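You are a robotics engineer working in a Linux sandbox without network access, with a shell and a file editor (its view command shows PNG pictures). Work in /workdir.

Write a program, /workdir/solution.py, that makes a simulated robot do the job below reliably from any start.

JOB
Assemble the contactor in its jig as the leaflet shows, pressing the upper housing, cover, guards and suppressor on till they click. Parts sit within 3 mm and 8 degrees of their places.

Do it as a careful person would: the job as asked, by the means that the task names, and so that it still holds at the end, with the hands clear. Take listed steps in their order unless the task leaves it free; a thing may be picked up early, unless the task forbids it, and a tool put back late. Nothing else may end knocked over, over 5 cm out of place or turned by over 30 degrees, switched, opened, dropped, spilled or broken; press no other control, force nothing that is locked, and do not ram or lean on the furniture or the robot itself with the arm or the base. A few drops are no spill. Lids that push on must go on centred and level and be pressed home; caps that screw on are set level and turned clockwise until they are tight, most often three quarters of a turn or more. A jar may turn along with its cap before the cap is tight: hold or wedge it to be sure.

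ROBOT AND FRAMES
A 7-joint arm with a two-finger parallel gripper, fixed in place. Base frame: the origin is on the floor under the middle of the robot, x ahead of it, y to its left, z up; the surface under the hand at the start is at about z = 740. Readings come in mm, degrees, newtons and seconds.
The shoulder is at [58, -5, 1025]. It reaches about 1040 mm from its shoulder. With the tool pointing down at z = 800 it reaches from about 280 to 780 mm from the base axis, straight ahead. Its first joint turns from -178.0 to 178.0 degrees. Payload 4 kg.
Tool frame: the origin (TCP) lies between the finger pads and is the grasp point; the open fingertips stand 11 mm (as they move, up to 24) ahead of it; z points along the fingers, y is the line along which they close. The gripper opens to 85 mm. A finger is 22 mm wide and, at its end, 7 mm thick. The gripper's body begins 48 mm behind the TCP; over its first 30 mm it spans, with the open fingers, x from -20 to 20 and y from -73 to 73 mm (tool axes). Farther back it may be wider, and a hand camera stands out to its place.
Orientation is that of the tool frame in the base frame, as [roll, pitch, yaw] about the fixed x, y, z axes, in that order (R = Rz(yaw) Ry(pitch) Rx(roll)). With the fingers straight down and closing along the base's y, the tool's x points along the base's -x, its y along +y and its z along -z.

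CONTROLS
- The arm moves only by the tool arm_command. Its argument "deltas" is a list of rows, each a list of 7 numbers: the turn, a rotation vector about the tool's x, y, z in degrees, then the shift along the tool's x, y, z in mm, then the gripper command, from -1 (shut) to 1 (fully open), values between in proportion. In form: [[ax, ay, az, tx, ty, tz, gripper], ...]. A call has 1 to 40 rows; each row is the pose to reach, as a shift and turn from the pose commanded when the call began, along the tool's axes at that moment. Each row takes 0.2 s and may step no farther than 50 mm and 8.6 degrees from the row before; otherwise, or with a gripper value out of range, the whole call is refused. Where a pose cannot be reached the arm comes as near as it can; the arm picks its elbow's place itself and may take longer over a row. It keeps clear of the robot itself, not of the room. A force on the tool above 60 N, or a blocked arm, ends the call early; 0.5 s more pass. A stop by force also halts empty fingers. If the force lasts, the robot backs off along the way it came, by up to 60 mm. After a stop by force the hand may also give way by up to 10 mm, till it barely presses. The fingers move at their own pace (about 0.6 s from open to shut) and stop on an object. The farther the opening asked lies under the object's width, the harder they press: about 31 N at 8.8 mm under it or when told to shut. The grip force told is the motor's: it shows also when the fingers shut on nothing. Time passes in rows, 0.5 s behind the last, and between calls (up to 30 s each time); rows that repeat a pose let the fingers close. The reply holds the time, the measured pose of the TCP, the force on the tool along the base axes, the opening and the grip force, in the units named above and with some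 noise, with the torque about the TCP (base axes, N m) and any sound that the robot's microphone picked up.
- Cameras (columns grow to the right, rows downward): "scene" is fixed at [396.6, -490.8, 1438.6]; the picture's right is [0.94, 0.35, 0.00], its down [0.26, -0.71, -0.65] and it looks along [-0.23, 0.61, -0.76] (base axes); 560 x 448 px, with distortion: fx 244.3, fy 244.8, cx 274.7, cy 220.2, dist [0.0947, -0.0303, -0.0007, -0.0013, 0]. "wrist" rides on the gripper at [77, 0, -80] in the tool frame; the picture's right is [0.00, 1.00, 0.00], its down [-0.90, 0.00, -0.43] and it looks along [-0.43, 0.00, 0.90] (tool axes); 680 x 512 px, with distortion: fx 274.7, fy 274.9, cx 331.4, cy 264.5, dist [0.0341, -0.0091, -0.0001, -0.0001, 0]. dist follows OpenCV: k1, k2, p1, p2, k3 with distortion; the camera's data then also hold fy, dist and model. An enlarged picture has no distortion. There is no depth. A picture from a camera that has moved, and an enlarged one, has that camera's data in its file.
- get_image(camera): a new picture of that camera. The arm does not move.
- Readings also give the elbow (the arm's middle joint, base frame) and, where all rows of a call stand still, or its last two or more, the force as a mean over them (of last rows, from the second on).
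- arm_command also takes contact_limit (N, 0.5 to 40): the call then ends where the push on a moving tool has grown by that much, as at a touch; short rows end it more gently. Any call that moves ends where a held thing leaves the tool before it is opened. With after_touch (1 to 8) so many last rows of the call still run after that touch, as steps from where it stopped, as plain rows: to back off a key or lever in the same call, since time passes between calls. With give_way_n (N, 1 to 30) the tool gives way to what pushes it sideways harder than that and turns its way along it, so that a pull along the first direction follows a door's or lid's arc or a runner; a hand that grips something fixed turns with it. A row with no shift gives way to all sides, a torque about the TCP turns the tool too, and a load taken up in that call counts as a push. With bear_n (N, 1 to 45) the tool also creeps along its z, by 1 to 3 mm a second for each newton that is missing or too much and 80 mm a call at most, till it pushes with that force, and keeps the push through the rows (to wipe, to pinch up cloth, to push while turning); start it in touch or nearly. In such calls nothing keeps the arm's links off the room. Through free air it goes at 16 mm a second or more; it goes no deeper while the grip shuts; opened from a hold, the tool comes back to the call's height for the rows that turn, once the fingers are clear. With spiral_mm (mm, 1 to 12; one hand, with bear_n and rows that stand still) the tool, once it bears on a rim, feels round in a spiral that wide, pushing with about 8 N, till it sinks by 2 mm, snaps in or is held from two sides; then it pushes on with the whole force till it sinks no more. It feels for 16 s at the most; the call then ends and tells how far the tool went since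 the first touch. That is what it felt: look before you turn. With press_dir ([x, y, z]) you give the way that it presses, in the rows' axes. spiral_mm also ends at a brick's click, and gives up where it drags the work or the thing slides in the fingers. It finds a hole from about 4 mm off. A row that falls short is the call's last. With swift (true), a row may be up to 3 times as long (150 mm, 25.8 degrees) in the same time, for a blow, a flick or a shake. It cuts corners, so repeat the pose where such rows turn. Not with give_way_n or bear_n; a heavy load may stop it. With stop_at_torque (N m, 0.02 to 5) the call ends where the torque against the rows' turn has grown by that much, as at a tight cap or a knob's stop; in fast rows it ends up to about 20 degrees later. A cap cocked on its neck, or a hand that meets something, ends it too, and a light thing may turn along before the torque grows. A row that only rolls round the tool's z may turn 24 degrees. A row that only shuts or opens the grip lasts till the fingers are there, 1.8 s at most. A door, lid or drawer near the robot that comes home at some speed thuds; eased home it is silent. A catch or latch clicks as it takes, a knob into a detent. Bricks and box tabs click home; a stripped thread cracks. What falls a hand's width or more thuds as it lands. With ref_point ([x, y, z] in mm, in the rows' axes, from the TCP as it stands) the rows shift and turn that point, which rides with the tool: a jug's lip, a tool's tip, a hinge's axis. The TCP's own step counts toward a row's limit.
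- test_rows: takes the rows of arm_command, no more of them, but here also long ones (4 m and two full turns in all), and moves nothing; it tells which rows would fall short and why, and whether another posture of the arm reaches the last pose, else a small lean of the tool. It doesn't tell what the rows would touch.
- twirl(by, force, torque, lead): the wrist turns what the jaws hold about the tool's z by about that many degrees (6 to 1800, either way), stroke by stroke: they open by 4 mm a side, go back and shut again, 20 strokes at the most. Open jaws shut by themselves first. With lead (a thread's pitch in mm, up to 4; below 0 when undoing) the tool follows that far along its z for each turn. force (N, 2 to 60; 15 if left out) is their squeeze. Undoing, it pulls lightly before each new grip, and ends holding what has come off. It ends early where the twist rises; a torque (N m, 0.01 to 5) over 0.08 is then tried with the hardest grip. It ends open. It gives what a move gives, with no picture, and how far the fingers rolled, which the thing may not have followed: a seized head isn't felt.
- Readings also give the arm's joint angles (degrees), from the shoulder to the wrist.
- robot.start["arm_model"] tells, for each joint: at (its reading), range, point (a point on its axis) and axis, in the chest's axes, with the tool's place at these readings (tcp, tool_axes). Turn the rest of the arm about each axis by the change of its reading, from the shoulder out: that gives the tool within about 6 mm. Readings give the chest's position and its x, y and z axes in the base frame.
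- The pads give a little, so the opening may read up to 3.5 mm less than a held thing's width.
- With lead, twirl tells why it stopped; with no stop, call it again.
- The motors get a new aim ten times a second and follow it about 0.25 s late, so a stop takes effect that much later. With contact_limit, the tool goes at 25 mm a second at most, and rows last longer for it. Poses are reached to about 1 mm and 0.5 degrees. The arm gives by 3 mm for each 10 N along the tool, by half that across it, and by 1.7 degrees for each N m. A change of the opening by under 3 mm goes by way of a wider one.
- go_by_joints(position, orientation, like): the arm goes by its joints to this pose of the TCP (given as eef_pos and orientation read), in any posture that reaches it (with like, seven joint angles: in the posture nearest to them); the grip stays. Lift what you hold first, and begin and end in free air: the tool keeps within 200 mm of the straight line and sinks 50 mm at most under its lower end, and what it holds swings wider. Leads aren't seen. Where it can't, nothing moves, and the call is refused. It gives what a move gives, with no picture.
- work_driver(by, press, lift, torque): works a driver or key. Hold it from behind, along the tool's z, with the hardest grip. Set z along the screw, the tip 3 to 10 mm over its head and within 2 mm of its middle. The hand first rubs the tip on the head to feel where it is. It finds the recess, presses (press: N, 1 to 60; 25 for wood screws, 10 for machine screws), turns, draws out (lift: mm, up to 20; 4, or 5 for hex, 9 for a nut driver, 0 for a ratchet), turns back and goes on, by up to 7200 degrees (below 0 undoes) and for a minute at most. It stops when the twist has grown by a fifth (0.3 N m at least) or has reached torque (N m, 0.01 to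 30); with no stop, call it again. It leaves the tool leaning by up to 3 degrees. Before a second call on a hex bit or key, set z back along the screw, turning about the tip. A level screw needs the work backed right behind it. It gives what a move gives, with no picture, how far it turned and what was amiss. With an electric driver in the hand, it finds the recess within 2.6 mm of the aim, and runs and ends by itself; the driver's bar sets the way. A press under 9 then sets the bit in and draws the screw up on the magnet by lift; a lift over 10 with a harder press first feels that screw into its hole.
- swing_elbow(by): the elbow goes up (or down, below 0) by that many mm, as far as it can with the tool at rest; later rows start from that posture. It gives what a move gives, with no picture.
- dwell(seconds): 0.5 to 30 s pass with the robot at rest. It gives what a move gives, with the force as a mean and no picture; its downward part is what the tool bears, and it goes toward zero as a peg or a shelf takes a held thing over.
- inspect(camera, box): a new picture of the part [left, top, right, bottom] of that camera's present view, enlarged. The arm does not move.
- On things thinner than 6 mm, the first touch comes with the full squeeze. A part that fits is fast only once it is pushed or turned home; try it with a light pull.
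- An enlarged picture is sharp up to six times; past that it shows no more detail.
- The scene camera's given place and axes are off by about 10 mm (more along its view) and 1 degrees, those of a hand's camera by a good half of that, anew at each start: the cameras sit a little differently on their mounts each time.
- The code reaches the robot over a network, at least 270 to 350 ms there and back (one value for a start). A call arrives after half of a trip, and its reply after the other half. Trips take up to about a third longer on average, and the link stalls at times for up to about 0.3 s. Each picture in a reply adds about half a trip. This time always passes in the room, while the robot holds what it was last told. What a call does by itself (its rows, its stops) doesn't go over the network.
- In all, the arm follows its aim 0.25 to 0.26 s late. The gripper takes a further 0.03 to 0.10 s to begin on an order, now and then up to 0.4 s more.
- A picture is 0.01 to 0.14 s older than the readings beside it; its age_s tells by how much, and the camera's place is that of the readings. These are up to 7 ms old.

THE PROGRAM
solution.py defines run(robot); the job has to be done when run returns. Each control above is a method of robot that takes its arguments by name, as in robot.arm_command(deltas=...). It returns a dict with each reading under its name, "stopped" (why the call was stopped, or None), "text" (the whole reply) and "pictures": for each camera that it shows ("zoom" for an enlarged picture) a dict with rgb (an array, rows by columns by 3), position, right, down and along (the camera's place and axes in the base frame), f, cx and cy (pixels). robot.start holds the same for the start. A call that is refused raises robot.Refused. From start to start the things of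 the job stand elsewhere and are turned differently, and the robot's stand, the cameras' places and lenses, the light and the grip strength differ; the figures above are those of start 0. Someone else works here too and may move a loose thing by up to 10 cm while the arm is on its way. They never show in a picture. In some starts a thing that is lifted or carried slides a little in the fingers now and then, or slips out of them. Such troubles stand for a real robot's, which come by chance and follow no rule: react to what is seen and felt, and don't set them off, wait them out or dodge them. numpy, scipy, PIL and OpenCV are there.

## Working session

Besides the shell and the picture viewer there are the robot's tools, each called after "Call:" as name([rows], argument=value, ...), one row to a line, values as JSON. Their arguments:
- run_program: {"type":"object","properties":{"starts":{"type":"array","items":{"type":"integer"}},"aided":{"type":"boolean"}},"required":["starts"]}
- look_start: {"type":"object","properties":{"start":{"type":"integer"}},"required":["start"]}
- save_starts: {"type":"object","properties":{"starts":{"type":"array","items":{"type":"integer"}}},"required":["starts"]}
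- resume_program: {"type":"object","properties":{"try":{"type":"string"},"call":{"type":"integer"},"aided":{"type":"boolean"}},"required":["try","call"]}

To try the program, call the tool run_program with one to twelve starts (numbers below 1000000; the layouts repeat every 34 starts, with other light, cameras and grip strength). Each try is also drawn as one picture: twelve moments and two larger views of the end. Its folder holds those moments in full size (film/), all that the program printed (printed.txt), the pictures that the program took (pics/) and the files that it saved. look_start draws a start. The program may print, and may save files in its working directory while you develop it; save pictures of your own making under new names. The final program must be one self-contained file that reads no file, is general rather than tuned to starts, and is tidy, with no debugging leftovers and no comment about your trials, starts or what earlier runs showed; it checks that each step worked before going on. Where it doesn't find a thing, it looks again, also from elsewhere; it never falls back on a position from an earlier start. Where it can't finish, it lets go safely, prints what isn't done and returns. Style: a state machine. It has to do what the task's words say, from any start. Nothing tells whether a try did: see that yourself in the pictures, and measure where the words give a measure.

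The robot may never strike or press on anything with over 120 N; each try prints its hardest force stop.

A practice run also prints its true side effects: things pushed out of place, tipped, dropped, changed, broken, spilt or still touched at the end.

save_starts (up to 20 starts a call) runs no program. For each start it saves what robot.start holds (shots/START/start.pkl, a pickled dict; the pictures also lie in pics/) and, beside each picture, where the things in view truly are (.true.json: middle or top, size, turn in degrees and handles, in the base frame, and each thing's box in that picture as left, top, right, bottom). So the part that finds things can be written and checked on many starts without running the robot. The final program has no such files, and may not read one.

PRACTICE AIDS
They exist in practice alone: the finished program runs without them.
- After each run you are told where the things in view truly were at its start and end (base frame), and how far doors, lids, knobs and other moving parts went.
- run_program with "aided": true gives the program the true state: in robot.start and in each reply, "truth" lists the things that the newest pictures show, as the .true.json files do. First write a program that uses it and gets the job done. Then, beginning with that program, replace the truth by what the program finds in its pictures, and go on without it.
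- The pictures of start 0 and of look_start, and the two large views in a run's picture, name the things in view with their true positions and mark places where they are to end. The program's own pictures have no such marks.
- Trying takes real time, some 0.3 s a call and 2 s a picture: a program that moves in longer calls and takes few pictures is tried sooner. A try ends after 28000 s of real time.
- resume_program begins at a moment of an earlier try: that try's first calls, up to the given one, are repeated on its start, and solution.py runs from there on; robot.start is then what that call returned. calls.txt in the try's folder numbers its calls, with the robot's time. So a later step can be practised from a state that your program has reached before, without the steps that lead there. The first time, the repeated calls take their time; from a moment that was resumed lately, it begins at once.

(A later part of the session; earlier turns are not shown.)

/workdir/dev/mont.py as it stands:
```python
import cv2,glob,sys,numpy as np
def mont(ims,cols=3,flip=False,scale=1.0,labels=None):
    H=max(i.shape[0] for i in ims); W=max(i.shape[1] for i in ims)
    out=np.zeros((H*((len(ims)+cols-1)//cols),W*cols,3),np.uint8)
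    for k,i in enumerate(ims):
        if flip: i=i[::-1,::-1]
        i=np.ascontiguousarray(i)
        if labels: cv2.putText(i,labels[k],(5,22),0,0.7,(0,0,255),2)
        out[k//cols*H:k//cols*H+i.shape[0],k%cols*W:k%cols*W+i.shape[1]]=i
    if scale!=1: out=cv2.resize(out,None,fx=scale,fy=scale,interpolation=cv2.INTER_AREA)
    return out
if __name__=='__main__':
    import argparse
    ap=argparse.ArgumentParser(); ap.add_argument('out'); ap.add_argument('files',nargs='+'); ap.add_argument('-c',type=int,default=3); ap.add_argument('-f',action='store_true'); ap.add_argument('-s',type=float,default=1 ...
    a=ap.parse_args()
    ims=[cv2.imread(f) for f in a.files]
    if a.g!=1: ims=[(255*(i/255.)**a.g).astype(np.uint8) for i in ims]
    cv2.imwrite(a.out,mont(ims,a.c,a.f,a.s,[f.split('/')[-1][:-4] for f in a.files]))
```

```bash
cd /workdir && cat src/4_bench.py src/5_plan.py dev/lib.py
```

```text
# ---------------------------------------------------------------- the bench and the order of work

@dataclass(frozen=True)
class Step:
    """One part to put in: the step whose part takes it (None: the jig) and its seat in that part's frame."""
    kind: Kind
    host: int | None
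    seat: np.ndarray
    entry: float            # how far above the seat the part meets the first rim
    click: bool = False


def step(name, host, xyz, entry, turn=0, click=False):
    return Step(KINDS[name], host, pose(xyz, rz=turn), entry, click)


STEPS = [step('lower housing', None, (0, 0, 10), 10), step('core', 0, (0, 0, 3), 43), step('coil', 1, (0, 0, 10), 20),
         step('spring', 2, (0, 0, 19), 4), step('carrier', 0, (0, 0, 46), 2), step('upper housing', 0, (0, 0, 34), 45, click=True),
         *(step('terminal', 5, (27 * side, y * side, 24), 6, 90 - 90 * side) for side in (1, -1) for y in POLES),
         *(step('bridge', 4, (0, y, 25), 8) for y in POLES),
         step('cover', 5, (0, 0, 30), 10, click=True),
         *(step('guard', 5, (35.5 * side, 0, 30), 11, click=True) for side in (1, -1)),
         step('suppressor', 15, (0, 0, 25), 5, click=True)]

WORK_AREA = np.array([[-480, -420], [396, 330]])        # in the jig's frame
SURVEY_ORDER = ('guard', 'suppressor', 'upper housing', 'lower housing', 'carrier', 'terminal', 'bridge', 'coil',
                'cover', 'core', 'spring')


def sure(thing):
    return thing.score > (0.38 if thing.kind.shape.see_through else 0.58)


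class Bench:
    """What is known of the table: its fixtures, the loose parts and the parts that are in place."""

    def __init__(self, jig):
        self.jig, self.level = jig, jig[2, 3]
        self.fixtures = [(JIG, jig), (LONG_RACK, jig @ pose((265, -50, 0))), (SHORT_RACK, jig @ pose((0, 120, 0))),
                         (LEAFLET, jig @ pose((0, 185, 0)))]
        self.seated, self.sighted = [], []

    def find_leaflet(self, view):
        shape, T = self.fixtures[-1]
        for _, shift, T in search(view, shape, [T @ pose(rz=a) for a in range(-8, 9)], 50, keep=1):
            self.fixtures[-1] = shape, slid(view, shape, T, shift)

    def needed(self, kind):
        return sum(step.kind is kind for step in STEPS[len(self.seated):])

    def loose(self, kind=None):
        """The likeliest sightings, as many of each kind as are still needed."""
        kinds = [kind] if kind else KINDS.values()
        return [t for kind in kinds for t in [t for t in self.sighted if t.kind is kind][:self.needed(kind)]]

    def missing(self, kind):
        return self.needed(kind) - sum(sure(thing) for thing in self.loose(kind))

    def bodies(self, but=None):
        return self.fixtures + [thing.body for thing in self.seated + self.loose() if thing is not but]

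    def add(self, things):
        """Take in sightings; of two that claim the same room, the better one stays."""
        kept = []
        for thing in sorted(self.sighted + things, key=lambda thing: -thing.score):
            if thing.score > 0.3 and not any(thing.overlaps(other) for other in kept):
                kept.append(thing)
        self.sighted = kept

    def forget(self, thing):
        self.sighted = [other for other in self.sighted if other is not thing]

    def read(self, views):
        """Look through pictures for the parts that are missing: upright ones first, then fallen ones."""
        areas = []
        for view in views:
            pixels = np.stack(np.meshgrid(*(np.arange(n) for n in view.size)), -1)
            place = apply(inv(self.jig), view.on_level(pixels, self.level))[..., :2]
            areas.append(np.all((place > WORK_AREA[0]) & (place < WORK_AREA[1]), -1)
                         & ~covered(view, self.fixtures + view.hand + [thing.body for thing in self.seated], 3))
        for upright, by_colour in itertools.product((True, False), (True, False)):
            for kind in (KINDS[name] for name in SURVEY_ORDER):
                for view, area in zip(views, areas):
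                    if self.missing(kind) and not (by_colour and kind.colour == PLAIN):
                        free = area & ~covered(view, [thing.body for thing in self.sighted if sure(thing)], 5)
                        rests = [0] if upright else range(1, len(kind.rests))
                        self.add(sightings(view, kind, self.level, free, by_colour, rests))

    def seat(self):
        """Where the next part goes."""
        step = STEPS[len(self.seated)]
        return self.host()[1] @ step.seat

    def host(self):
        host = STEPS[len(self.seated)].host
        return self.fixtures[0] if host is None else self.seated[host].body

    def top(self):
        """The height of the assembly."""
        return max(apply(T, shape.bounds)[:, 2].max() for shape, T in [self.fixtures[0]] + [t.body for t in self.seated])


# ---------------------------------------------------------------- the hand's room and reach

DOWN = pose(rx=180)
SHOULDER, WRIST_TO_TCP = np.array([58.0, 0.0, 1025.0]), 309.5
UPPER_ARM, FOREARM = 420.8, 314.4
WIDEST = 85.0


def tool_pose(place, yaw, pitch=0):
    """The tool pointing down with its camera toward yaw; pitch swings the fingers to the camera's side."""
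    return pose(place, rz=yaw) @ DOWN @ pose(ry=pitch)


def wrist_of(T):
    return T[..., :3, 3] - WRIST_TO_TCP * T[..., :3, 2] - SHOULDER


def swing_and_twist(T):
    """A tool pose as its lean (a level rotation vector) and its yaw, counted from the arm's own direction."""
    axis = np.cross(-UP, T[:3, 2])
    swing = unit(axis) * math.atan2(norm(axis), -T[2, 2])
    yaw = heading(Rotation.from_rotvec(-swing).apply(T[:3, 0]))
    return swing, wrap(yaw - heading(wrist_of(T)))


def reachable(T, spare=0.0):
    wrist = wrist_of(T)
    span = norm(wrist)
    if not 285 + spare < span < 722 - spare or math.hypot(*wrist[:2]) < 270:
        return False
    drop = math.acos((span ** 2 + FOREARM ** 2 - UPPER_ARM ** 2) / (2 * span * FOREARM)) - math.asin(wrist[2] / span)
    forearm = np.r_[unit(wrist[:2]) * math.cos(drop), -math.sin(drop)]
    return forearm @ T[:3, 2] > math.cos(math.radians(105)) and abs(swing_and_twist(T)[1]) < 166 - spare / 3


def between(A, B, pitch=40.0):
    """Poses on the straight way from A to B, turning the way round that the wrist allows."""
    (swing_a, twist_a), (swing_b, twist_b) = swing_and_twist(A), swing_and_twist(B)
    yaw_a, yaw_b = twist_a + heading(wrist_of(A)), twist_b + heading(wrist_of(B))
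    turn = abs(yaw_b - yaw_a) + math.degrees(norm(swing_b - swing_a))
    count = max(1, math.ceil(norm(B[:3, 3] - A[:3, 3]) / pitch), math.ceil(turn / 7.5))
    poses = []
    for t in np.arange(1, count + 1) / count:
        T = tool_pose(A[:3, 3] + t * (B[:3, 3] - A[:3, 3]), yaw_a + t * (yaw_b - yaw_a))
        poses.append(twisted(T, np.r_[0, 0, 0, swing_a + t * (swing_b - swing_a)], T[:3, 3]))
    return poses


def hand_boxes(shut, opened):
    """The room that one half (y > 0) of the hand sweeps between two openings, as low and high corners."""
    tip, out = fingertip(shut), opened / 2
    return np.array([[(-11, shut / 2, tip - 38), (11, out + 7, tip)],
                     [(-8, shut / 2, tip - 50), (8, out + 13, tip - 7.5)],
                     [(-17, 0, -50), (17, out + 36, fingertip(opened) - 30)],
                     [(-24, 0, -80), (24, max(out + 36, 50), -44)],
                     [(-52, 0, -WRIST_TO_TCP), (52, 62, -74)],
                     [(20, 0, -110), (99, 26, -66)],
                     [(-74, 0, -200), (114, 30, -84)]], float)


def box_corners(boxes):
    """The outer corners of both halves of the hand."""
    return np.array([(box[i, 0], side * box[1, 1], box[k, 2])
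                     for box in boxes for i in (0, 1) for k in (0, 1) for side in (-1, 1)])


class Obstacles:
    """The skins of all that stands on the table, for telling how near the hand comes to them."""

    def __init__(self, bench, but=None):
        self.level = bench.level
        bodies = bench.bodies(but)
        self.skins = [apply(T, shape.skin).astype(np.float32) for shape, T in bodies]
        self.doubt = [8.0 if shape is LEAFLET else 0.0 for shape, _ in bodies]
        self.middles = np.array([apply(T, shape.middle) for shape, T in bodies])
        self.radii = np.array([shape.radius for shape, _ in bodies])

    @staticmethod
    def _gap(points, boxes):
        points = np.c_[points[:, 0], np.abs(points[:, 1]), points[:, 2]]
        outside = np.maximum(np.maximum(boxes[:, :1] - points, points - boxes[:, 1:]), 0)
        return np.sqrt(np.square(outside).sum(2).min(0))

    def clearance(self, T, boxes, enough=4.0, every=1):
        least = min(enough, apply(T, box_corners(boxes))[:, 2].min() - self.level)
        back, boxes = inv(T).astype(np.float32), boxes.astype(np.float32)
        gaps = self._gap(apply(back, self.middles), boxes) - self.radii - self.doubt
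        for i in np.argsort(gaps):
            if least <= 0 or gaps[i] > least:
                break
            points = self.skins[i][::every] @ back[:3, :3].T + back[:3, 3]
            points = points[(points[:, 2] < boxes[:, 1, 2].max() + 12 + enough) & (np.abs(points[:, :2]).max(1) < 135)]
            if len(points):
                least = min(least, float(self._gap(points, boxes).min()) - self.doubt[i])
        return least


# ---------------------------------------------------------------- grasps

@dataclass
class Grasp:
    tool: np.ndarray        # the tool's pose in the part's frame
    width: float
    cost: float


def pinches(kind, axis, angle):
    """The ways to pinch a part along one of its axes, coming from one direction round that axis."""
    u, v = (k for k in range(3) if k != axis)
    filled = np.moveaxis(kind.filled, axis, 2)
    stride = 2 if kind.shape.radius > 40 else 1
    iu, iv = (i[::stride * 2 - 1] for i in np.nonzero(filled.any(2)))
    high = np.where(filled[iu, iv], kind.axes[axis] + 0.5, -np.inf).max(1)
    low = np.where(filled[iu, iv], kind.axes[axis] - 0.5, np.inf).min(1)
    ahead, closing, cells = np.zeros(3), np.eye(3)[axis], np.zeros((len(iu), 3))
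    ahead[[u, v]] = math.sin(math.radians(angle)), -math.cos(math.radians(angle))
    cells[:, u], cells[:, v] = kind.axes[u][iu], kind.axes[v][iv]
    side = np.cross(closing, ahead)
    depth, offset = cells @ ahead, cells @ side
    found = []
    for middle in kind.centre @ side + np.arange(-16, 17) * 1.25 * stride:
        near, beside = np.abs(offset - middle) < 20, np.abs(offset - middle) < 12.5
        if not beside.any():
            continue
        tips = np.arange(depth[beside].min() + 2.5, min(depth[beside].max() + 3, depth[near].min() + 30), stride)
        swept = beside & (depth < tips[:, None] + 0.6)
        outer, inner = np.where(swept, high, -np.inf).max(1), np.where(swept, low, np.inf).min(1)
        touch = ((np.abs(offset - middle) < 10.5) & (depth < tips[:, None])
                 & (high > outer[:, None] - 0.5) & (low < inner[:, None] + 0.5))
        for tip, cell, a, b in zip(tips, touch, inner, outer):
            area = cell.sum() * (stride * 2 - 1)
            if area < 14 or not 4 < b - a < 70:
                continue
            tall, broad = (math.sqrt(12 * x[cell].var() + 1) for x in (depth, offset))
            cost = (12 / min(tall, 12) + 12 / min(broad, 14) + 30 / min(area, 120)
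                    + 0.10 * abs(offset[cell].mean() - kind.centre @ side) + 0.05 * abs(offset[cell].mean() - middle)
                    + 0.15 * max(0, tip - depth[cell].mean() - 8) + 0.02 * abs(tip - depth[cell].max()))
            place = closing * (a + b) / 2 + side * middle + ahead * (tip - fingertip(b - a))
            found.append((cost, np.c_[np.c_[side, closing, ahead, place].T, [0, 0, 0, 1]].T, b - a))
    found.sort(key=lambda f: f[0])
    from_above = ahead[2] < -0.9
    return [Grasp(T @ pose(rz=turn), width, cost)
            for cost, T, width in found[:300 if from_above else 50] for turn in (0, 180)]


class Grasps:
    """All grasps of a kind of part."""

    def __init__(self, kind):
        self.all = [g for axis in range(3) for angle in range(0, 360, 10) for g in pinches(kind, axis, angle)]
        self.tools = np.array([g.tool for g in self.all])
        self.costs = np.array([g.cost for g in self.all])
        corners = {w: box_corners(hand_boxes(w, w + 12)) for w in {g.width for g in self.all}}
        self.corners = np.array([apply(g.tool, corners[g.width]) for g in self.all], np.float32)

    def leans(self, T):
        return np.degrees(np.arccos(np.clip(-self.tools[:, :3, 2] @ T[2, :3], -1, 1)))

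    def above_table(self, T, level):
        """Which grasps keep the hand off the table, and not too slanted, with the part in the pose T."""
        return ((self.corners @ T[2, :3].astype(np.float32)).min(1) + T[2, 3] > level + 1.4) & (self.leans(T) < 56)


grasps_of = functools.cache(Grasps)


@dataclass
class Plan:
    """How to move a part from where it lies to a goal: its seat, or a place on the table."""
    grasp: Grasp
    opening: float          # of the fingers as they come down
    goal: np.ndarray
    final: bool
    cost: float
    gap: float = 0.0        # how far above the seat the fingers have to let go


RELEASE = 6.0               # by how much the fingers open to let a part go in its seat
STANDOFF = 45.0             # from how far the hand comes straight at a part


def backed(T, by):
    return T @ pose((0, 0, -by))


class Planner:
    """Finds the cheapest way to get a loose part nearer to its seat."""

    def __init__(self, bench, thing, twins):
        self.bench, self.thing, self.kind, self.twins = bench, thing, thing.kind, twins
        self.grasps, self.obstacles = grasps_of(thing.kind), Obstacles(bench, thing)

    def _taking(self, grasp, T):
        """The cost and the opening for a grasp of the part in the pose T on the table; None if it is barred."""
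        tool = T @ grasp.tool
        if reachable(tool) and reachable(backed(tool, STANDOFF)) and reachable(shifted(tool, STANDOFF * UP)):
            for extra, play in ((0, 14), (0.7, 9), (2, 6)):
                opening = min(grasp.width + play, WIDEST)
                room = self.obstacles.clearance(tool, hand_boxes(grasp.width, opening))
                if room > 1.3:
                    return extra + 0.3 * max(0, 3 - room) + (swing_and_twist(tool)[1] / 170) ** 4, opening
        return None

    def _seating(self, grasp):
        """The cost, goal and gap for putting the part into its seat with a grasp; None if it is barred."""
        step, boxes = STEPS[len(self.bench.seated)], hand_boxes(grasp.width, grasp.width + RELEASE)
        options = []
        for goal in (self.bench.seat() @ twin for twin in self.twins):
            tool = goal @ grasp.tool
            if tool[2, 2] < -0.9 and reachable(tool) and reachable(shifted(tool, 70 * UP)):
                options.append(((swing_and_twist(tool)[1] / 150) ** 2, goal))
        best = None
        for turning, goal in sorted(options, key=lambda option: option[0])[:2]:
            for gap in (0,) if step.click else (0, 1.5, 3):
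                room = self.obstacles.clearance(shifted(goal @ grasp.tool, gap * UP), boxes)
                cost = turning + 0.6 * gap + 1.2 * max(0, 2.5 - room)
                if room > 0.9 and gap <= step.entry / 2 and (best is None or cost < best[0]):
                    best = cost, goal, gap
                if room > 2.5:
                    break
        return best

    def direct(self, T):
        """The plan that takes the part from the pose T straight to its seat."""
        slant = self.grasps.leans(np.eye(4))
        costs = self.grasps.costs + 0.08 * slant + 0.02 * self.grasps.leans(T)
        usable = np.flatnonzero((slant < 21) & self.grasps.above_table(T, self.bench.level))
        best = None
        for i, twin in sorted(itertools.product(usable, self.twins[:3] if self.kind.shape.see_through else [np.eye(4)]),
                              key=lambda pair: costs[pair[0]]):
            if best and costs[i] >= best.cost - 0.2:
                break
            grasp = Grasp(twin @ self.grasps.all[i].tool, self.grasps.all[i].width, costs[i])
            taking = self._taking(grasp, T)
            seating = taking and self._seating(grasp)
            if seating and (best is None or costs[i] + taking[0] + seating[0] < best.cost):
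                best = Plan(grasp, taking[1], seating[1], True, costs[i] + taking[0] + seating[0], seating[2])
        return best

    def _clearings(self):
        """The three roomiest places on the table that lie handy to the arm."""
        skins = np.concatenate([skin[::25, :2] for skin in self.obstacles.skins])
        places = [apply(self.bench.jig, (x, y, 0)) for x in range(-280, 281, 20) for y in range(-220, 101, 20)]
        merits = [min(np.linalg.norm(skins - p[:2], axis=1).min(), 80 + self.kind.shape.radius)
                  - 0.25 * abs(norm(p[:2] - SHOULDER[:2]) - 450) - 0.03 * norm(p - self.thing.middle) for p in places]
        chosen = []
        for i in np.argsort(merits)[::-1]:
            if all(norm(places[i] - other) > 90 for other in chosen):
                chosen.append(places[i])
        return chosen[:3]

    def _stages(self):
        """The rests, each with the number of further turns that it takes to get the part upright from it."""
        fits = [[self.grasps.above_table(rest @ twin, 0) for twin in self.kind.twins[:2]] for rest in self.kind.rests]
        turns = {0: 0}
        for count, (i, j) in itertools.product((1, 2), itertools.permutations(range(len(fits)), 2)):
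            if i not in turns and turns.get(j) == count - 1 and any((fits[i][0] & other).any() for other in fits[j]):
                turns[i] = count
        return sorted(turns.items(), key=lambda item: item[1])

    def detour(self):
        """The plan that sets the part down where, and so that, it is easier to take."""
        T, level = self.thing.pose, self.bench.level
        clearings, here = self._clearings(), self.grasps.above_table(T, level)
        for rest, _ in self._stages():
            options = []
            for twin in self.kind.twins[:1] if rest == 0 else self.kind.twins[:2]:
                lie = self.kind.rests[rest] @ twin
                costs = self.grasps.costs + (self.grasps.leans(T) / 35) ** 2 + (self.grasps.leans(lie) / 35) ** 2
                options += [(costs[i], i, lie) for i in np.flatnonzero(here & self.grasps.above_table(lie, 0))]
            best = None
            for cost, i, lie in sorted(options, key=lambda option: option[0]):
                if best and cost >= best.cost - 0.5:
                    break
                grasp = self.grasps.all[i]
                taking = self._taking(grasp, T)
                if taking and (best is None or cost + taking[0] < best.cost - 0.3):
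                    goal = self._putting(grasp, lie, clearings, rest == 0)
                    if goal is not None:
                        best = Plan(grasp, taking[1], goal, False, cost + taking[0])
            if best:
                return best
        return None

    def _putting(self, grasp, lie, clearings, upright):
        """A pose on the table in which the part can be set down and, if upright, taken on to its seat."""
        for place in clearings:
            goals = [pose(place, rz=yaw) @ lie for yaw in range(0, 360, 30)]
            for goal in sorted(goals, key=lambda goal: abs(swing_and_twist(goal @ grasp.tool)[1])):
                tool = goal @ grasp.tool
                if (reachable(tool, 15) and reachable(backed(tool, STANDOFF), 15)
                        and self.obstacles.clearance(tool, hand_boxes(grasp.width, grasp.width + 20), 1.3) >= 1.3
                        and (not upright or self.direct(goal))):
                    return goal
        return None

    def best(self):
        plan = self.direct(self.thing.pose)
        if plan is None:
            plan = self.detour()
        return plan


def route(start, goal, obstacles, boxes):
    """Poses from start to goal: up, across at the lowest height that is free, and down again."""
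    def raised(T, floor):
        T = shifted(T, max(0, floor - apply(T, box_corners(boxes))[:, 2].min()) * UP)
        wrist = wrist_of(T)
        excess = math.hypot(*wrist[:2]) - math.sqrt(max(720 ** 2 - wrist[2] ** 2, 0))
        return shifted(T, np.r_[-unit(wrist[:2]) * max(excess, 0), 0])

    short = norm(goal[:2, 3] - start[:2, 3]) < 60 and norm(turn_between(start, goal)) < 20
    for height in ([0] if short else []) + list(range(62, 330, 20)):
        first, last = raised(start, obstacles.level + height), raised(goal, obstacles.level + height)
        across = between(first, last, 25)
        if all(obstacles.clearance(T, boxes, 10, 3) >= (10 if height else 4) for T in [first] + across):
            break
    legs = [(a, b) for a, b in ((start, first), (first, last), (last, goal)) if not np.allclose(a, b, atol=0.01)]
    return [T for a, b in legs for T in between(a, b)] or [goal]
import sys,glob,pickle,os,time
sys.path.insert(0,'/workdir/dev')
_src=''.join(open(f).read() for f in sorted(glob.glob('/workdir/src/[1-9]_*.py')))
open('/workdir/dev/sol.py','w').write(_src)
from sol import *
from mont import mont
np.set_printoptions(precision=2,suppress=True,linewidth=200)
MOUNT0=pose([77,0,-80.2],-25.48,0,90)
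def toolT(v): return pose(v['eef_pos'],*v['orientation'])
def cast_of(rgb):
    c=np.percentile(rgb.reshape(-1,3),75,axis=0); return c/c[1]
def draw(view,items,blockers=(),im=None,gamma=0.7,crop=None,up=1):
    if im is None: im=np.ascontiguousarray((255*(view.rgb[...,::-1]/255.)**gamma).astype(np.uint8))
    if up!=1: im=cv2.resize(im,None,fx=up,fy=up,interpolation=cv2.INTER_CUBIC)
    for it in items:
        sh,T=it[:2]; col=it[2] if len(it)>2 else (0,0,255)
        p,a,c,w=visible_edges(view,sh,T,blockers)
        for (u,v),ww in zip((view.project(p)+.5)*up-.5,w):
            cv2.circle(im,(int(round(u*16)),int(round(v*16))),14,col if ww>.31 else (255,120,0),-1,cv2.LINE_AA,4)
    if crop is not None:
        sh,T=items[0][:2]; c=apply(T,sh.middle); u,v=view.project(c)*up; h=(sh.radius*1.05+crop)*view.scale(c)*up
        im=cv2.getRectSubPix(im,(int(2*h),int(2*h)),(float(u),float(v)))
    return im
```

```bash
cd /workdir && cat solution.py && cat runs/011_start0/solution.py && cat dev/t10.py dev/t9.py dev/t6.py dev/mont.py && ls runs shots start0/pics pics
```

```text
import numpy as np, cv2, math, pickle
from scipy.spatial.transform import Rotation as Rot

def rpy2R(o): return Rot.from_euler('xyz', o, degrees=True).as_matrix()
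def Rz(a):
    a=math.radians(a); c,s=math.cos(a),math.sin(a)
    return np.array([[c,-s,0],[s,c,0],[0,0,1.]])
def Ry(a):
    a=math.radians(a); c,s=math.cos(a),math.sin(a)
    return np.array([[c,0,s],[0,1,0],[-s,0,c]])
def Rx(a):
    a=math.radians(a); c,s=math.cos(a),math.sin(a)
    return np.array([[1,0,0],[0,c,-s],[0,s,c]])
DOWN=np.diag([1.,-1,-1])
def tool(yaw,pitch=0): return Rz(yaw)@DOWN@Ry(pitch)
def wrap(a): return (a+180)%360-180
class Arm:
    def __init__(s,robot):
        s.r=robot; s.take(robot.start); s.g=1.0
    def take(s,r):
        s.last=r; s.p=np.array(r['eef_pos'],float); s.R=rpy2R(r['orientation']); s.q=np.array(r['joint angles']); return r
    def home(s,p,yaw=None):
        az=math.degrees(math.atan2(p[1],p[0]-58)); yaw=az if yaw is None else yaw
        o=Rot.from_matrix(tool(yaw)).as_euler('xyz',degrees=True)
        return s.take(s.r.go_by_joints(position=[float(v) for v in p],orientation=[float(v) for v in o],like=[az,25,0,90,0,65,wrap(yaw-az)]))
    def move(s,p,R=None,g=None,step=40,astep=8,hold=0,**kw):
        R=s.R if R is None else R; g=s.g if g is None else g
        p=np.array(p,float)
        az0=math.degrees(math.atan2(s.p[1],s.p[0]-58)); az1=math.degrees(math.atan2(p[1],p[0]-58))
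        y0=math.degrees(math.atan2(s.R[1,1],s.R[0,1]))+90; y1=math.degrees(math.atan2(R[1,1],R[0,1]))+90
        y0=az0+wrap(y0-az0); y1=az1+wrap(y1-az1)
        T0=Rz(-y0)@s.R; T1=Rz(-y1)@R; rv=Rot.from_matrix(T0.T@T1).as_rotvec()
        d=s.R.T@(p-s.p)
        n=max(1,int(math.ceil(max(np.linalg.norm(d)/step,math.hypot(y1-y0,np.degrees(np.linalg.norm(rv)))/astep))))
        rows=[]
        for i in range(1,n+1):
            Ri=Rz(y0+(y1-y0)*i/n)@T0@Rot.from_rotvec(rv*i/n).as_matrix()
            rows.append(list(Rot.from_matrix(s.R.T@Ri).as_rotvec(degrees=True))+list(d*i/n)+[g])
        rows+= [rows[-1]]*hold
        s.g=g
        return s.take(s.r.arm_command(deltas=[[float(v) for v in x] for x in rows],**kw))
def run(robot):
    np.set_printoptions(precision=2,suppress=True,linewidth=200)
    a=Arm(robot); a.g=-1.0
    a.home([560,0,1000]); a.move([520,60,800],tool(0)); a.take(robot.dwell(seconds=1.0))
    def go(tag,d,n=1,hold=0,rot=(0,0,0),**kw):
        p0=a.p.copy(); R0=a.R.copy(); t=a.last['clock']
        rows=[[*map(float,np.array(rot)*i/n),*map(float,np.array(d)*i/n),a.g] for i in range(1,n+1)]
        try: a.take(robot.arm_command(deltas=rows+[rows[-1]]*hold,**kw))
        except robot.Refused as e: print(tag,'refused',e); return
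        print(tag,d,R0.T@(a.p-p0)-d,Rot.from_matrix(R0.T@a.R).as_rotvec(degrees=True)-rot,a.last['wrist_force'],a.p[2],'%.1fs'%(a.last['clock']-t),a.last['stopped'])
    for d in ([.4,0,0],[.4,0,0],[-.4,0,0],[-.4,0,0],[0,.4,0],[0,.4,0],[0,-.4,0],[0,-.4,0],[2,1,0],[-2,-1,0],[0,0,-10],[0,0,10],[0,0,-30],[0,0,30]): go('give',d,give_way_n=30)
    for r in ([0,0,.2],[0,0,2],[.3,0,0],[0,.3,0]): go('giverot',[0,0,0.2],rot=r,give_way_n=30)
    go('zero',[0,0,0]); go('zero',[0,0,0])
    for i in range(3): go('give+c',[0,0,5],n=3,give_way_n=30,contact_limit=5)
    go('give+c',[0,0,30],n=15,give_way_n=30,contact_limit=5); print(a.last['text'])
    go('still',[0,0,0],hold=3)
    go('up',[0,0,-5],give_way_n=30)
    go('c',[0,0,10],n=10,contact_limit=3); print(a.last['text'])
    go('still',[0,0,0],hold=3)
    go('up',[0,0,-5],give_way_n=30)
    go('bear',[0,0,0],hold=10,bear_n=5); print(a.last['text'])
    go('bear',[0,0,0],hold=10,bear_n=20)
    go('bear',[0,0,0],hold=10,bear_n=3)
    go('bear',[1,0,0],hold=3,bear_n=3)
    go('bear',[-1,0,0],hold=3,bear_n=3)
    go('up',[0,0,-5],give_way_n=30)
    go('spiral',[0,0,0],hold=2,bear_n=8,spiral_mm=2); print(a.last['text'])
    go('up',[0,0,-30])
import numpy as np, cv2, math, pickle
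from scipy.spatial.transform import Rotation as Rot

def rpy2R(o): return Rot.from_euler('xyz', o, degrees=True).as_matrix()
def Rz(a):
    a=math.radians(a); c,s=math.cos(a),math.sin(a)
    return np.array([[c,-s,0],[s,c,0],[0,0,1.]])
def Ry(a):
    a=math.radians(a); c,s=math.cos(a),math.sin(a)
    return np.array([[c,0,s],[0,1,0],[-s,0,c]])
def Rx(a):
    a=math.radians(a); c,s=math.cos(a),math.sin(a)
    return np.array([[1,0,0],[0,c,-s],[0,s,c]])
DOWN=np.diag([1.,-1,-1])
def tool(yaw,pitch=0): return Rz(yaw)@DOWN@Ry(pitch)
def wrap(a): return (a+180)%360-180
class Arm:
    def __init__(s,robot):
        s.r=robot; s.take(robot.start); s.g=1.0
    def take(s,r):
        s.last=r; s.p=np.array(r['eef_pos'],float); s.R=rpy2R(r['orientation']); s.q=np.array(r['joint angles']); return r
    def home(s,p,yaw=None):
        az=math.degrees(math.atan2(p[1],p[0]-58)); yaw=az if yaw is None else yaw
        o=Rot.from_matrix(tool(yaw)).as_euler('xyz',degrees=True)
        return s.take(s.r.go_by_joints(position=[float(v) for v in p],orientation=[float(v) for v in o],like=[az,25,0,90,0,65,wrap(yaw-az)]))
    def move(s,p,R=None,g=None,step=40,astep=8,hold=0,**kw):
        R=s.R if R is None else R; g=s.g if g is None else g
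        p=np.array(p,float)
        az0=math.degrees(math.atan2(s.p[1],s.p[0]-58)); az1=math.degrees(math.atan2(p[1],p[0]-58))
        y0=math.degrees(math.atan2(s.R[1,1],s.R[0,1]))+90; y1=math.degrees(math.atan2(R[1,1],R[0,1]))+90
        y0=az0+wrap(y0-az0); y1=az1+wrap(y1-az1)
        T0=Rz(-y0)@s.R; T1=Rz(-y1)@R; rv=Rot.from_matrix(T0.T@T1).as_rotvec()
        d=s.R.T@(p-s.p)
        n=max(1,int(math.ceil(max(np.linalg.norm(d)/step,math.hypot(y1-y0,np.degrees(np.linalg.norm(rv)))/astep))))
        rows=[]
        for i in range(1,n+1):
            Ri=Rz(y0+(y1-y0)*i/n)@T0@Rot.from_rotvec(rv*i/n).as_matrix()
            rows.append(list(Rot.from_matrix(s.R.T@Ri).as_rotvec(degrees=True))+list(d*i/n)+[g])
        rows+= [rows[-1]]*hold
        s.g=g
        return s.take(s.r.arm_command(deltas=[[float(v) for v in x] for x in rows],**kw))
CAM=np.array([77,0,-80.2])
def snap(a,robot,box,out,name):
    a.take(robot.dwell(seconds=0.5))
    q=robot.inspect(camera='wrist',box=box)
    out.append(dict(q['pictures']['zoom'],eef_pos=list(a.p),orientation=a.last['orientation'],name=name,truth=q.get('truth')))
    return out[-1]
def run(robot):
    a=Arm(robot); out=[]
    a.home([560,0,1050])
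    a.move([560,0,1080],tool(0,20))
    z=snap(a,robot,[60,60,620,380],out,'first')
    im=z['rgb'].astype(np.float32); im/=np.percentile(im.reshape(-1,3),70,axis=0)
    m=((im[...,2]<0.55*im[...,1])&(im[...,1]>0.8*im[...,0])&(im[...,1]<1.05*im[...,0])).astype(np.uint8)
    m=cv2.morphologyEx(m,cv2.MORPH_CLOSE,np.ones((3,5),np.uint8))
    n,l,st,c=cv2.connectedComponentsWithStats(m)
    M=np.array([z['right'],z['down'],z['along']]).T
    best=None
    for i in range(1,n):
        d=M@[(c[i,0]-z['cx'])/z['f'],(c[i,1]-z['cy'])/z['f'],1]; W=z['position']+d*(750-z['position'][2])/d[2]
        if 500<W[0]<680 and abs(W[1])<260 and (best is None or st[i,2]>best[0]): best=(st[i,2],W)
    J=best[1]+[42.6,0,0]; print(J)
    az=math.degrees(math.atan2(J[1],J[0]-58))
    for yaw,tilt,off,dist in ((0,0,25,230),(-80,0,5,230),(-150,0,5,230),(-90,20,0,330),(80,0,5,230),(150,0,5,230),(0,25,0,230)):
        R=tool(yaw+az,tilt); d=R@Ry(off)@[-.43,0,.903]
        a.move(J-dist*d-R@CAM,R)
        h=140/dist*275/2; cy=264-275*math.tan(math.radians(off))
        snap(a,robot,[int(331-h*1.33),int(cy-h),int(331+h*1.33),int(cy+h)],out,'jig')
    for i,dx in enumerate((-250,-50,150)):
        for dy in (-280,0,280)[::1 if i%2==0 else -1]:
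            P=np.array([J[0]+dx,J[1]+dy,740]); R=tool(0,25)
            C=P+[0,0,330]
            r=np.hypot(C[0]-58,C[1])
            if r>760: C[:2]=[58,0]+(C[:2]-[58,0])*760/r
            a.move(C-R@CAM,R)
            q=(P-C)@R@Rot.from_euler('xyz',[-25.48,0,90],degrees=True).as_matrix(); u,v=q[:2]/q[2]*275+[331,264]
            snap(a,robot,[int(u-170),int(v-128),int(u+170),int(v+128)],out,'survey')
    a.move([450,0,1050],tool(60))
    s=robot.start['pictures']['scene']; q=(a.p+[0,0,60]-s['position'])@np.array([s['right'],s['down'],s['along']]).T; u,v=q[:2]/q[2]*s['f']+[s['cx'],s['cy']]
    q=robot.inspect(camera='scene',box=[int(u-65),int(v-52),int(u+65),int(v+52)])
    out.append(dict(q['pictures']['zoom'],eef_pos=list(a.p),orientation=a.last['orientation'],name='scene'))
    pickle.dump(out,open('views.pkl','wb'))
from lib import *
def desc(g):
    T=g.tool; tip=apply(T,(0,0,fingertip(g.width)))
    return 'close %s w%.0f ahead %s cam %s tip %s c%.1f'%('xyz'[np.abs(T[:3,1]).argmax()],g.width,T[:3,2],np.round(T[:3,0]).astype(int),tip,g.cost)
if __name__=='__main__':
  b=Bench(pose((595,173,740),rz=-90))
  for st in STEPS:
    t=time.time(); G=grasps_of(st.kind); t1=time.time()-t
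    th=Thing(st.kind,pose((480,50,740),rz=20),.8); b.sighted=[th]
    t=time.time(); p=Planner(b,th,st.kind.twins).best()
    print(st.kind.name,len(G.all),'%.1f %.1fs'%(t1,time.time()-t),p and (desc(p.grasp),p.final,'gap',p.gap,'cost %.1f'%p.cost))
    b.seated.append(Thing(st.kind,b.seat()))
from t6 import *
import json
cal=pickle.load(open('cal.pkl','rb'))
NM={'lower housing':'lower housing','magnet core':'core','copper coil':'coil','return spring':'spring','contact carrier':'carrier','brass terminal':'terminal','contact bridge':'bridge','upper housing':'upper housing','arc cover':'cover','finger guard':'guard'}
for s in [int(a) for a in sys.argv[1].split(',')]:
    V=load(s); m,j=cal[s]; ws=[View(v,toolT(v)@m,cast_of(V[0]['rgb']),fingers(toolT(v),85)) for v in V if v['name']=='survey']
    tr=json.load(open(f'/workdir/shots/{s}/pics/000_scene.true.json'))['things']
    w=View(V[0],toolT(V[0])@m,cast_of(V[0]['rgb']))
    f=search(w,LEAFLET,[j@pose((0,185,0),rz=a) for a in np.arange(-6,6.1,1)],45,keep=1)[0]
    fix=[(JIG,j),(LONG_RACK,j@pose((265,-50,0))),(SHORT_RACK,j@pose((0,120,0))),(LEAFLET,slid(w,LEAFLET,f[2],f[1]))]
    lev=j[2,3]; t=time.time(); found=[]
    def free(w,extra=()):
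        uv=np.stack(np.meshgrid(np.arange(680),np.arange(513)),-1); p=apply(inv(j),w.on_level(uv,lev))
        return ~covered(w,fix+w.hand+list(extra),4)&(p[...,0]<396)&(p[...,0]>-480)
    def nms(c):
        keep=[]
        for a in sorted(c,key=lambda a:-a.score):
            if not any(a.overlaps(b) for b in keep): keep.append(a)
        return keep
    for w in ws:
        fr=free(w)
        for k in KINDS.values():
            if k.colour!=PLAIN: found+=sightings(w,k,lev,fr,True,[0])
    n=len(found); keep=nms(found); t1=time.time()-t
    for w in ws:
        fr=free(w,[a.body for a in keep if a.score>.5])
        for k in ('spring','coil'): found+=sightings(w,KINDS[k],lev,fr,False,[0])
    keep=nms(found)
    print('start',s,n,len(found),'%.1f %.1fs'%(t1,time.time()-t))
    for k in KINDS.values():
        o=[]
        for a in keep:
            if a.kind is k:
                d=[(norm(a.middle[:2]-q['centre'][:2]),q) for q in tr if NM[q['name']]==k.name]; d=min(d,key=lambda x:x[0]) if d else (99,None)
                o.append('%.2f'%a.score+('(%.1f,%.0f)'%(d[0],wrap((heading(a.pose[:,0])-d[1]['yaw'])*len(k.twins))/len(k.twins)) if d[0]<15 else '[%d,%d]'%tuple(apply(inv(j),a.middle)[:2])))
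        print('  ',k.name,' '.join(o))
from lib import *
def load(s): return pickle.load(open(f'/workdir/runs/011_start{s}/views.pkl','rb'))
J0={0:(594.5,173.3),1:(637,-179),5:(591,-28),6:(604,73),9:(593,121),10:(647,76)}
if __name__=='__main__':
  out={}
  for s in J0:
    V=load(s); cast=cast_of(V[0]['rgb']); t=time.time()
    shots=[(toolT(v),View(v,None,cast)) for v in V if v['name']=='jig']
    m,j,e=calibrate(shots,MOUNT0,pose((*J0[s],740),rz=-90))
    d=inv(MOUNT0)@m; print(s,d[:3,3],turn_between(np.eye(4),d),j[:3,3],'%.2f'%heading(j[:,0]),'rms %.2f'%e,'%.1fs'%(time.time()-t))
    m,j,e=calibrate(shots,m,j)
    d=inv(MOUNT0)@m; print(s,d[:3,3],turn_between(np.eye(4),d),j[:3,3],'%.2f'%heading(j[:,0]),'rms %.2f'%e,np.array([agreement(w,JIG,fit([w],JIG,j,FREE))[0] for _,w in shots]))
    out[s]=(m,j)
  pickle.dump(out,open('cal.pkl','wb'))
import cv2,glob,sys,numpy as np
def mont(ims,cols=3,flip=False,scale=1.0,labels=None):
    H=max(i.shape[0] for i in ims); W=max(i.shape[1] for i in ims)
    out=np.zeros((H*((len(ims)+cols-1)//cols),W*cols,3),np.uint8)
    for k,i in enumerate(ims):
        if flip: i=i[::-1,::-1]
        i=np.ascontiguousarray(i)
        if labels: cv2.putText(i,labels[k],(5,22),0,0.7,(0,0,255),2)
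        out[k//cols*H:k//cols*H+i.shape[0],k%cols*W:k%cols*W+i.shape[1]]=i
    if scale!=1: out=cv2.resize(out,None,fx=scale,fy=scale,interpolation=cv2.INTER_AREA)
    return out
if __name__=='__main__':
    import argparse
    ap=argparse.ArgumentParser(); ap.add_argument('out'); ap.add_argument('files',nargs='+'); ap.add_argument('-c',type=int,default=3); ap.add_argument('-f',action='store_true'); ap.add_argument('-s',type=float,default=1); ap.add_argument('-g',type=float,default=1)
    a=ap.parse_args()
    ims=[cv2.imread(f) for f in a.files]
    if a.g!=1: ims=[(255*(i/255.)**a.g).astype(np.uint8) for i in ims]
    cv2.imwrite(a.out,mont(ims,a.c,a.f,a.s,[f.split('/')[-1][:-4] for f in a.files]))
pics:
leaf.png
m.png
m1.png

runs:
002_start1
003_start0
004_start0
005_start0
007_start0
008_start0
009_start0
010_start0
011_start0
011_start1
011_start10
011_start5
011_start6
011_start9
012_start0
013_start0
014_start0

shots:
0
1
10
11
12
13
14
15
16
17
18
19
2
3
34
35
36
37
4
5
6
7
8
9

start0/pics:
000_scene.json
000_scene.png
000_wrist.json
000_wrist.png
```

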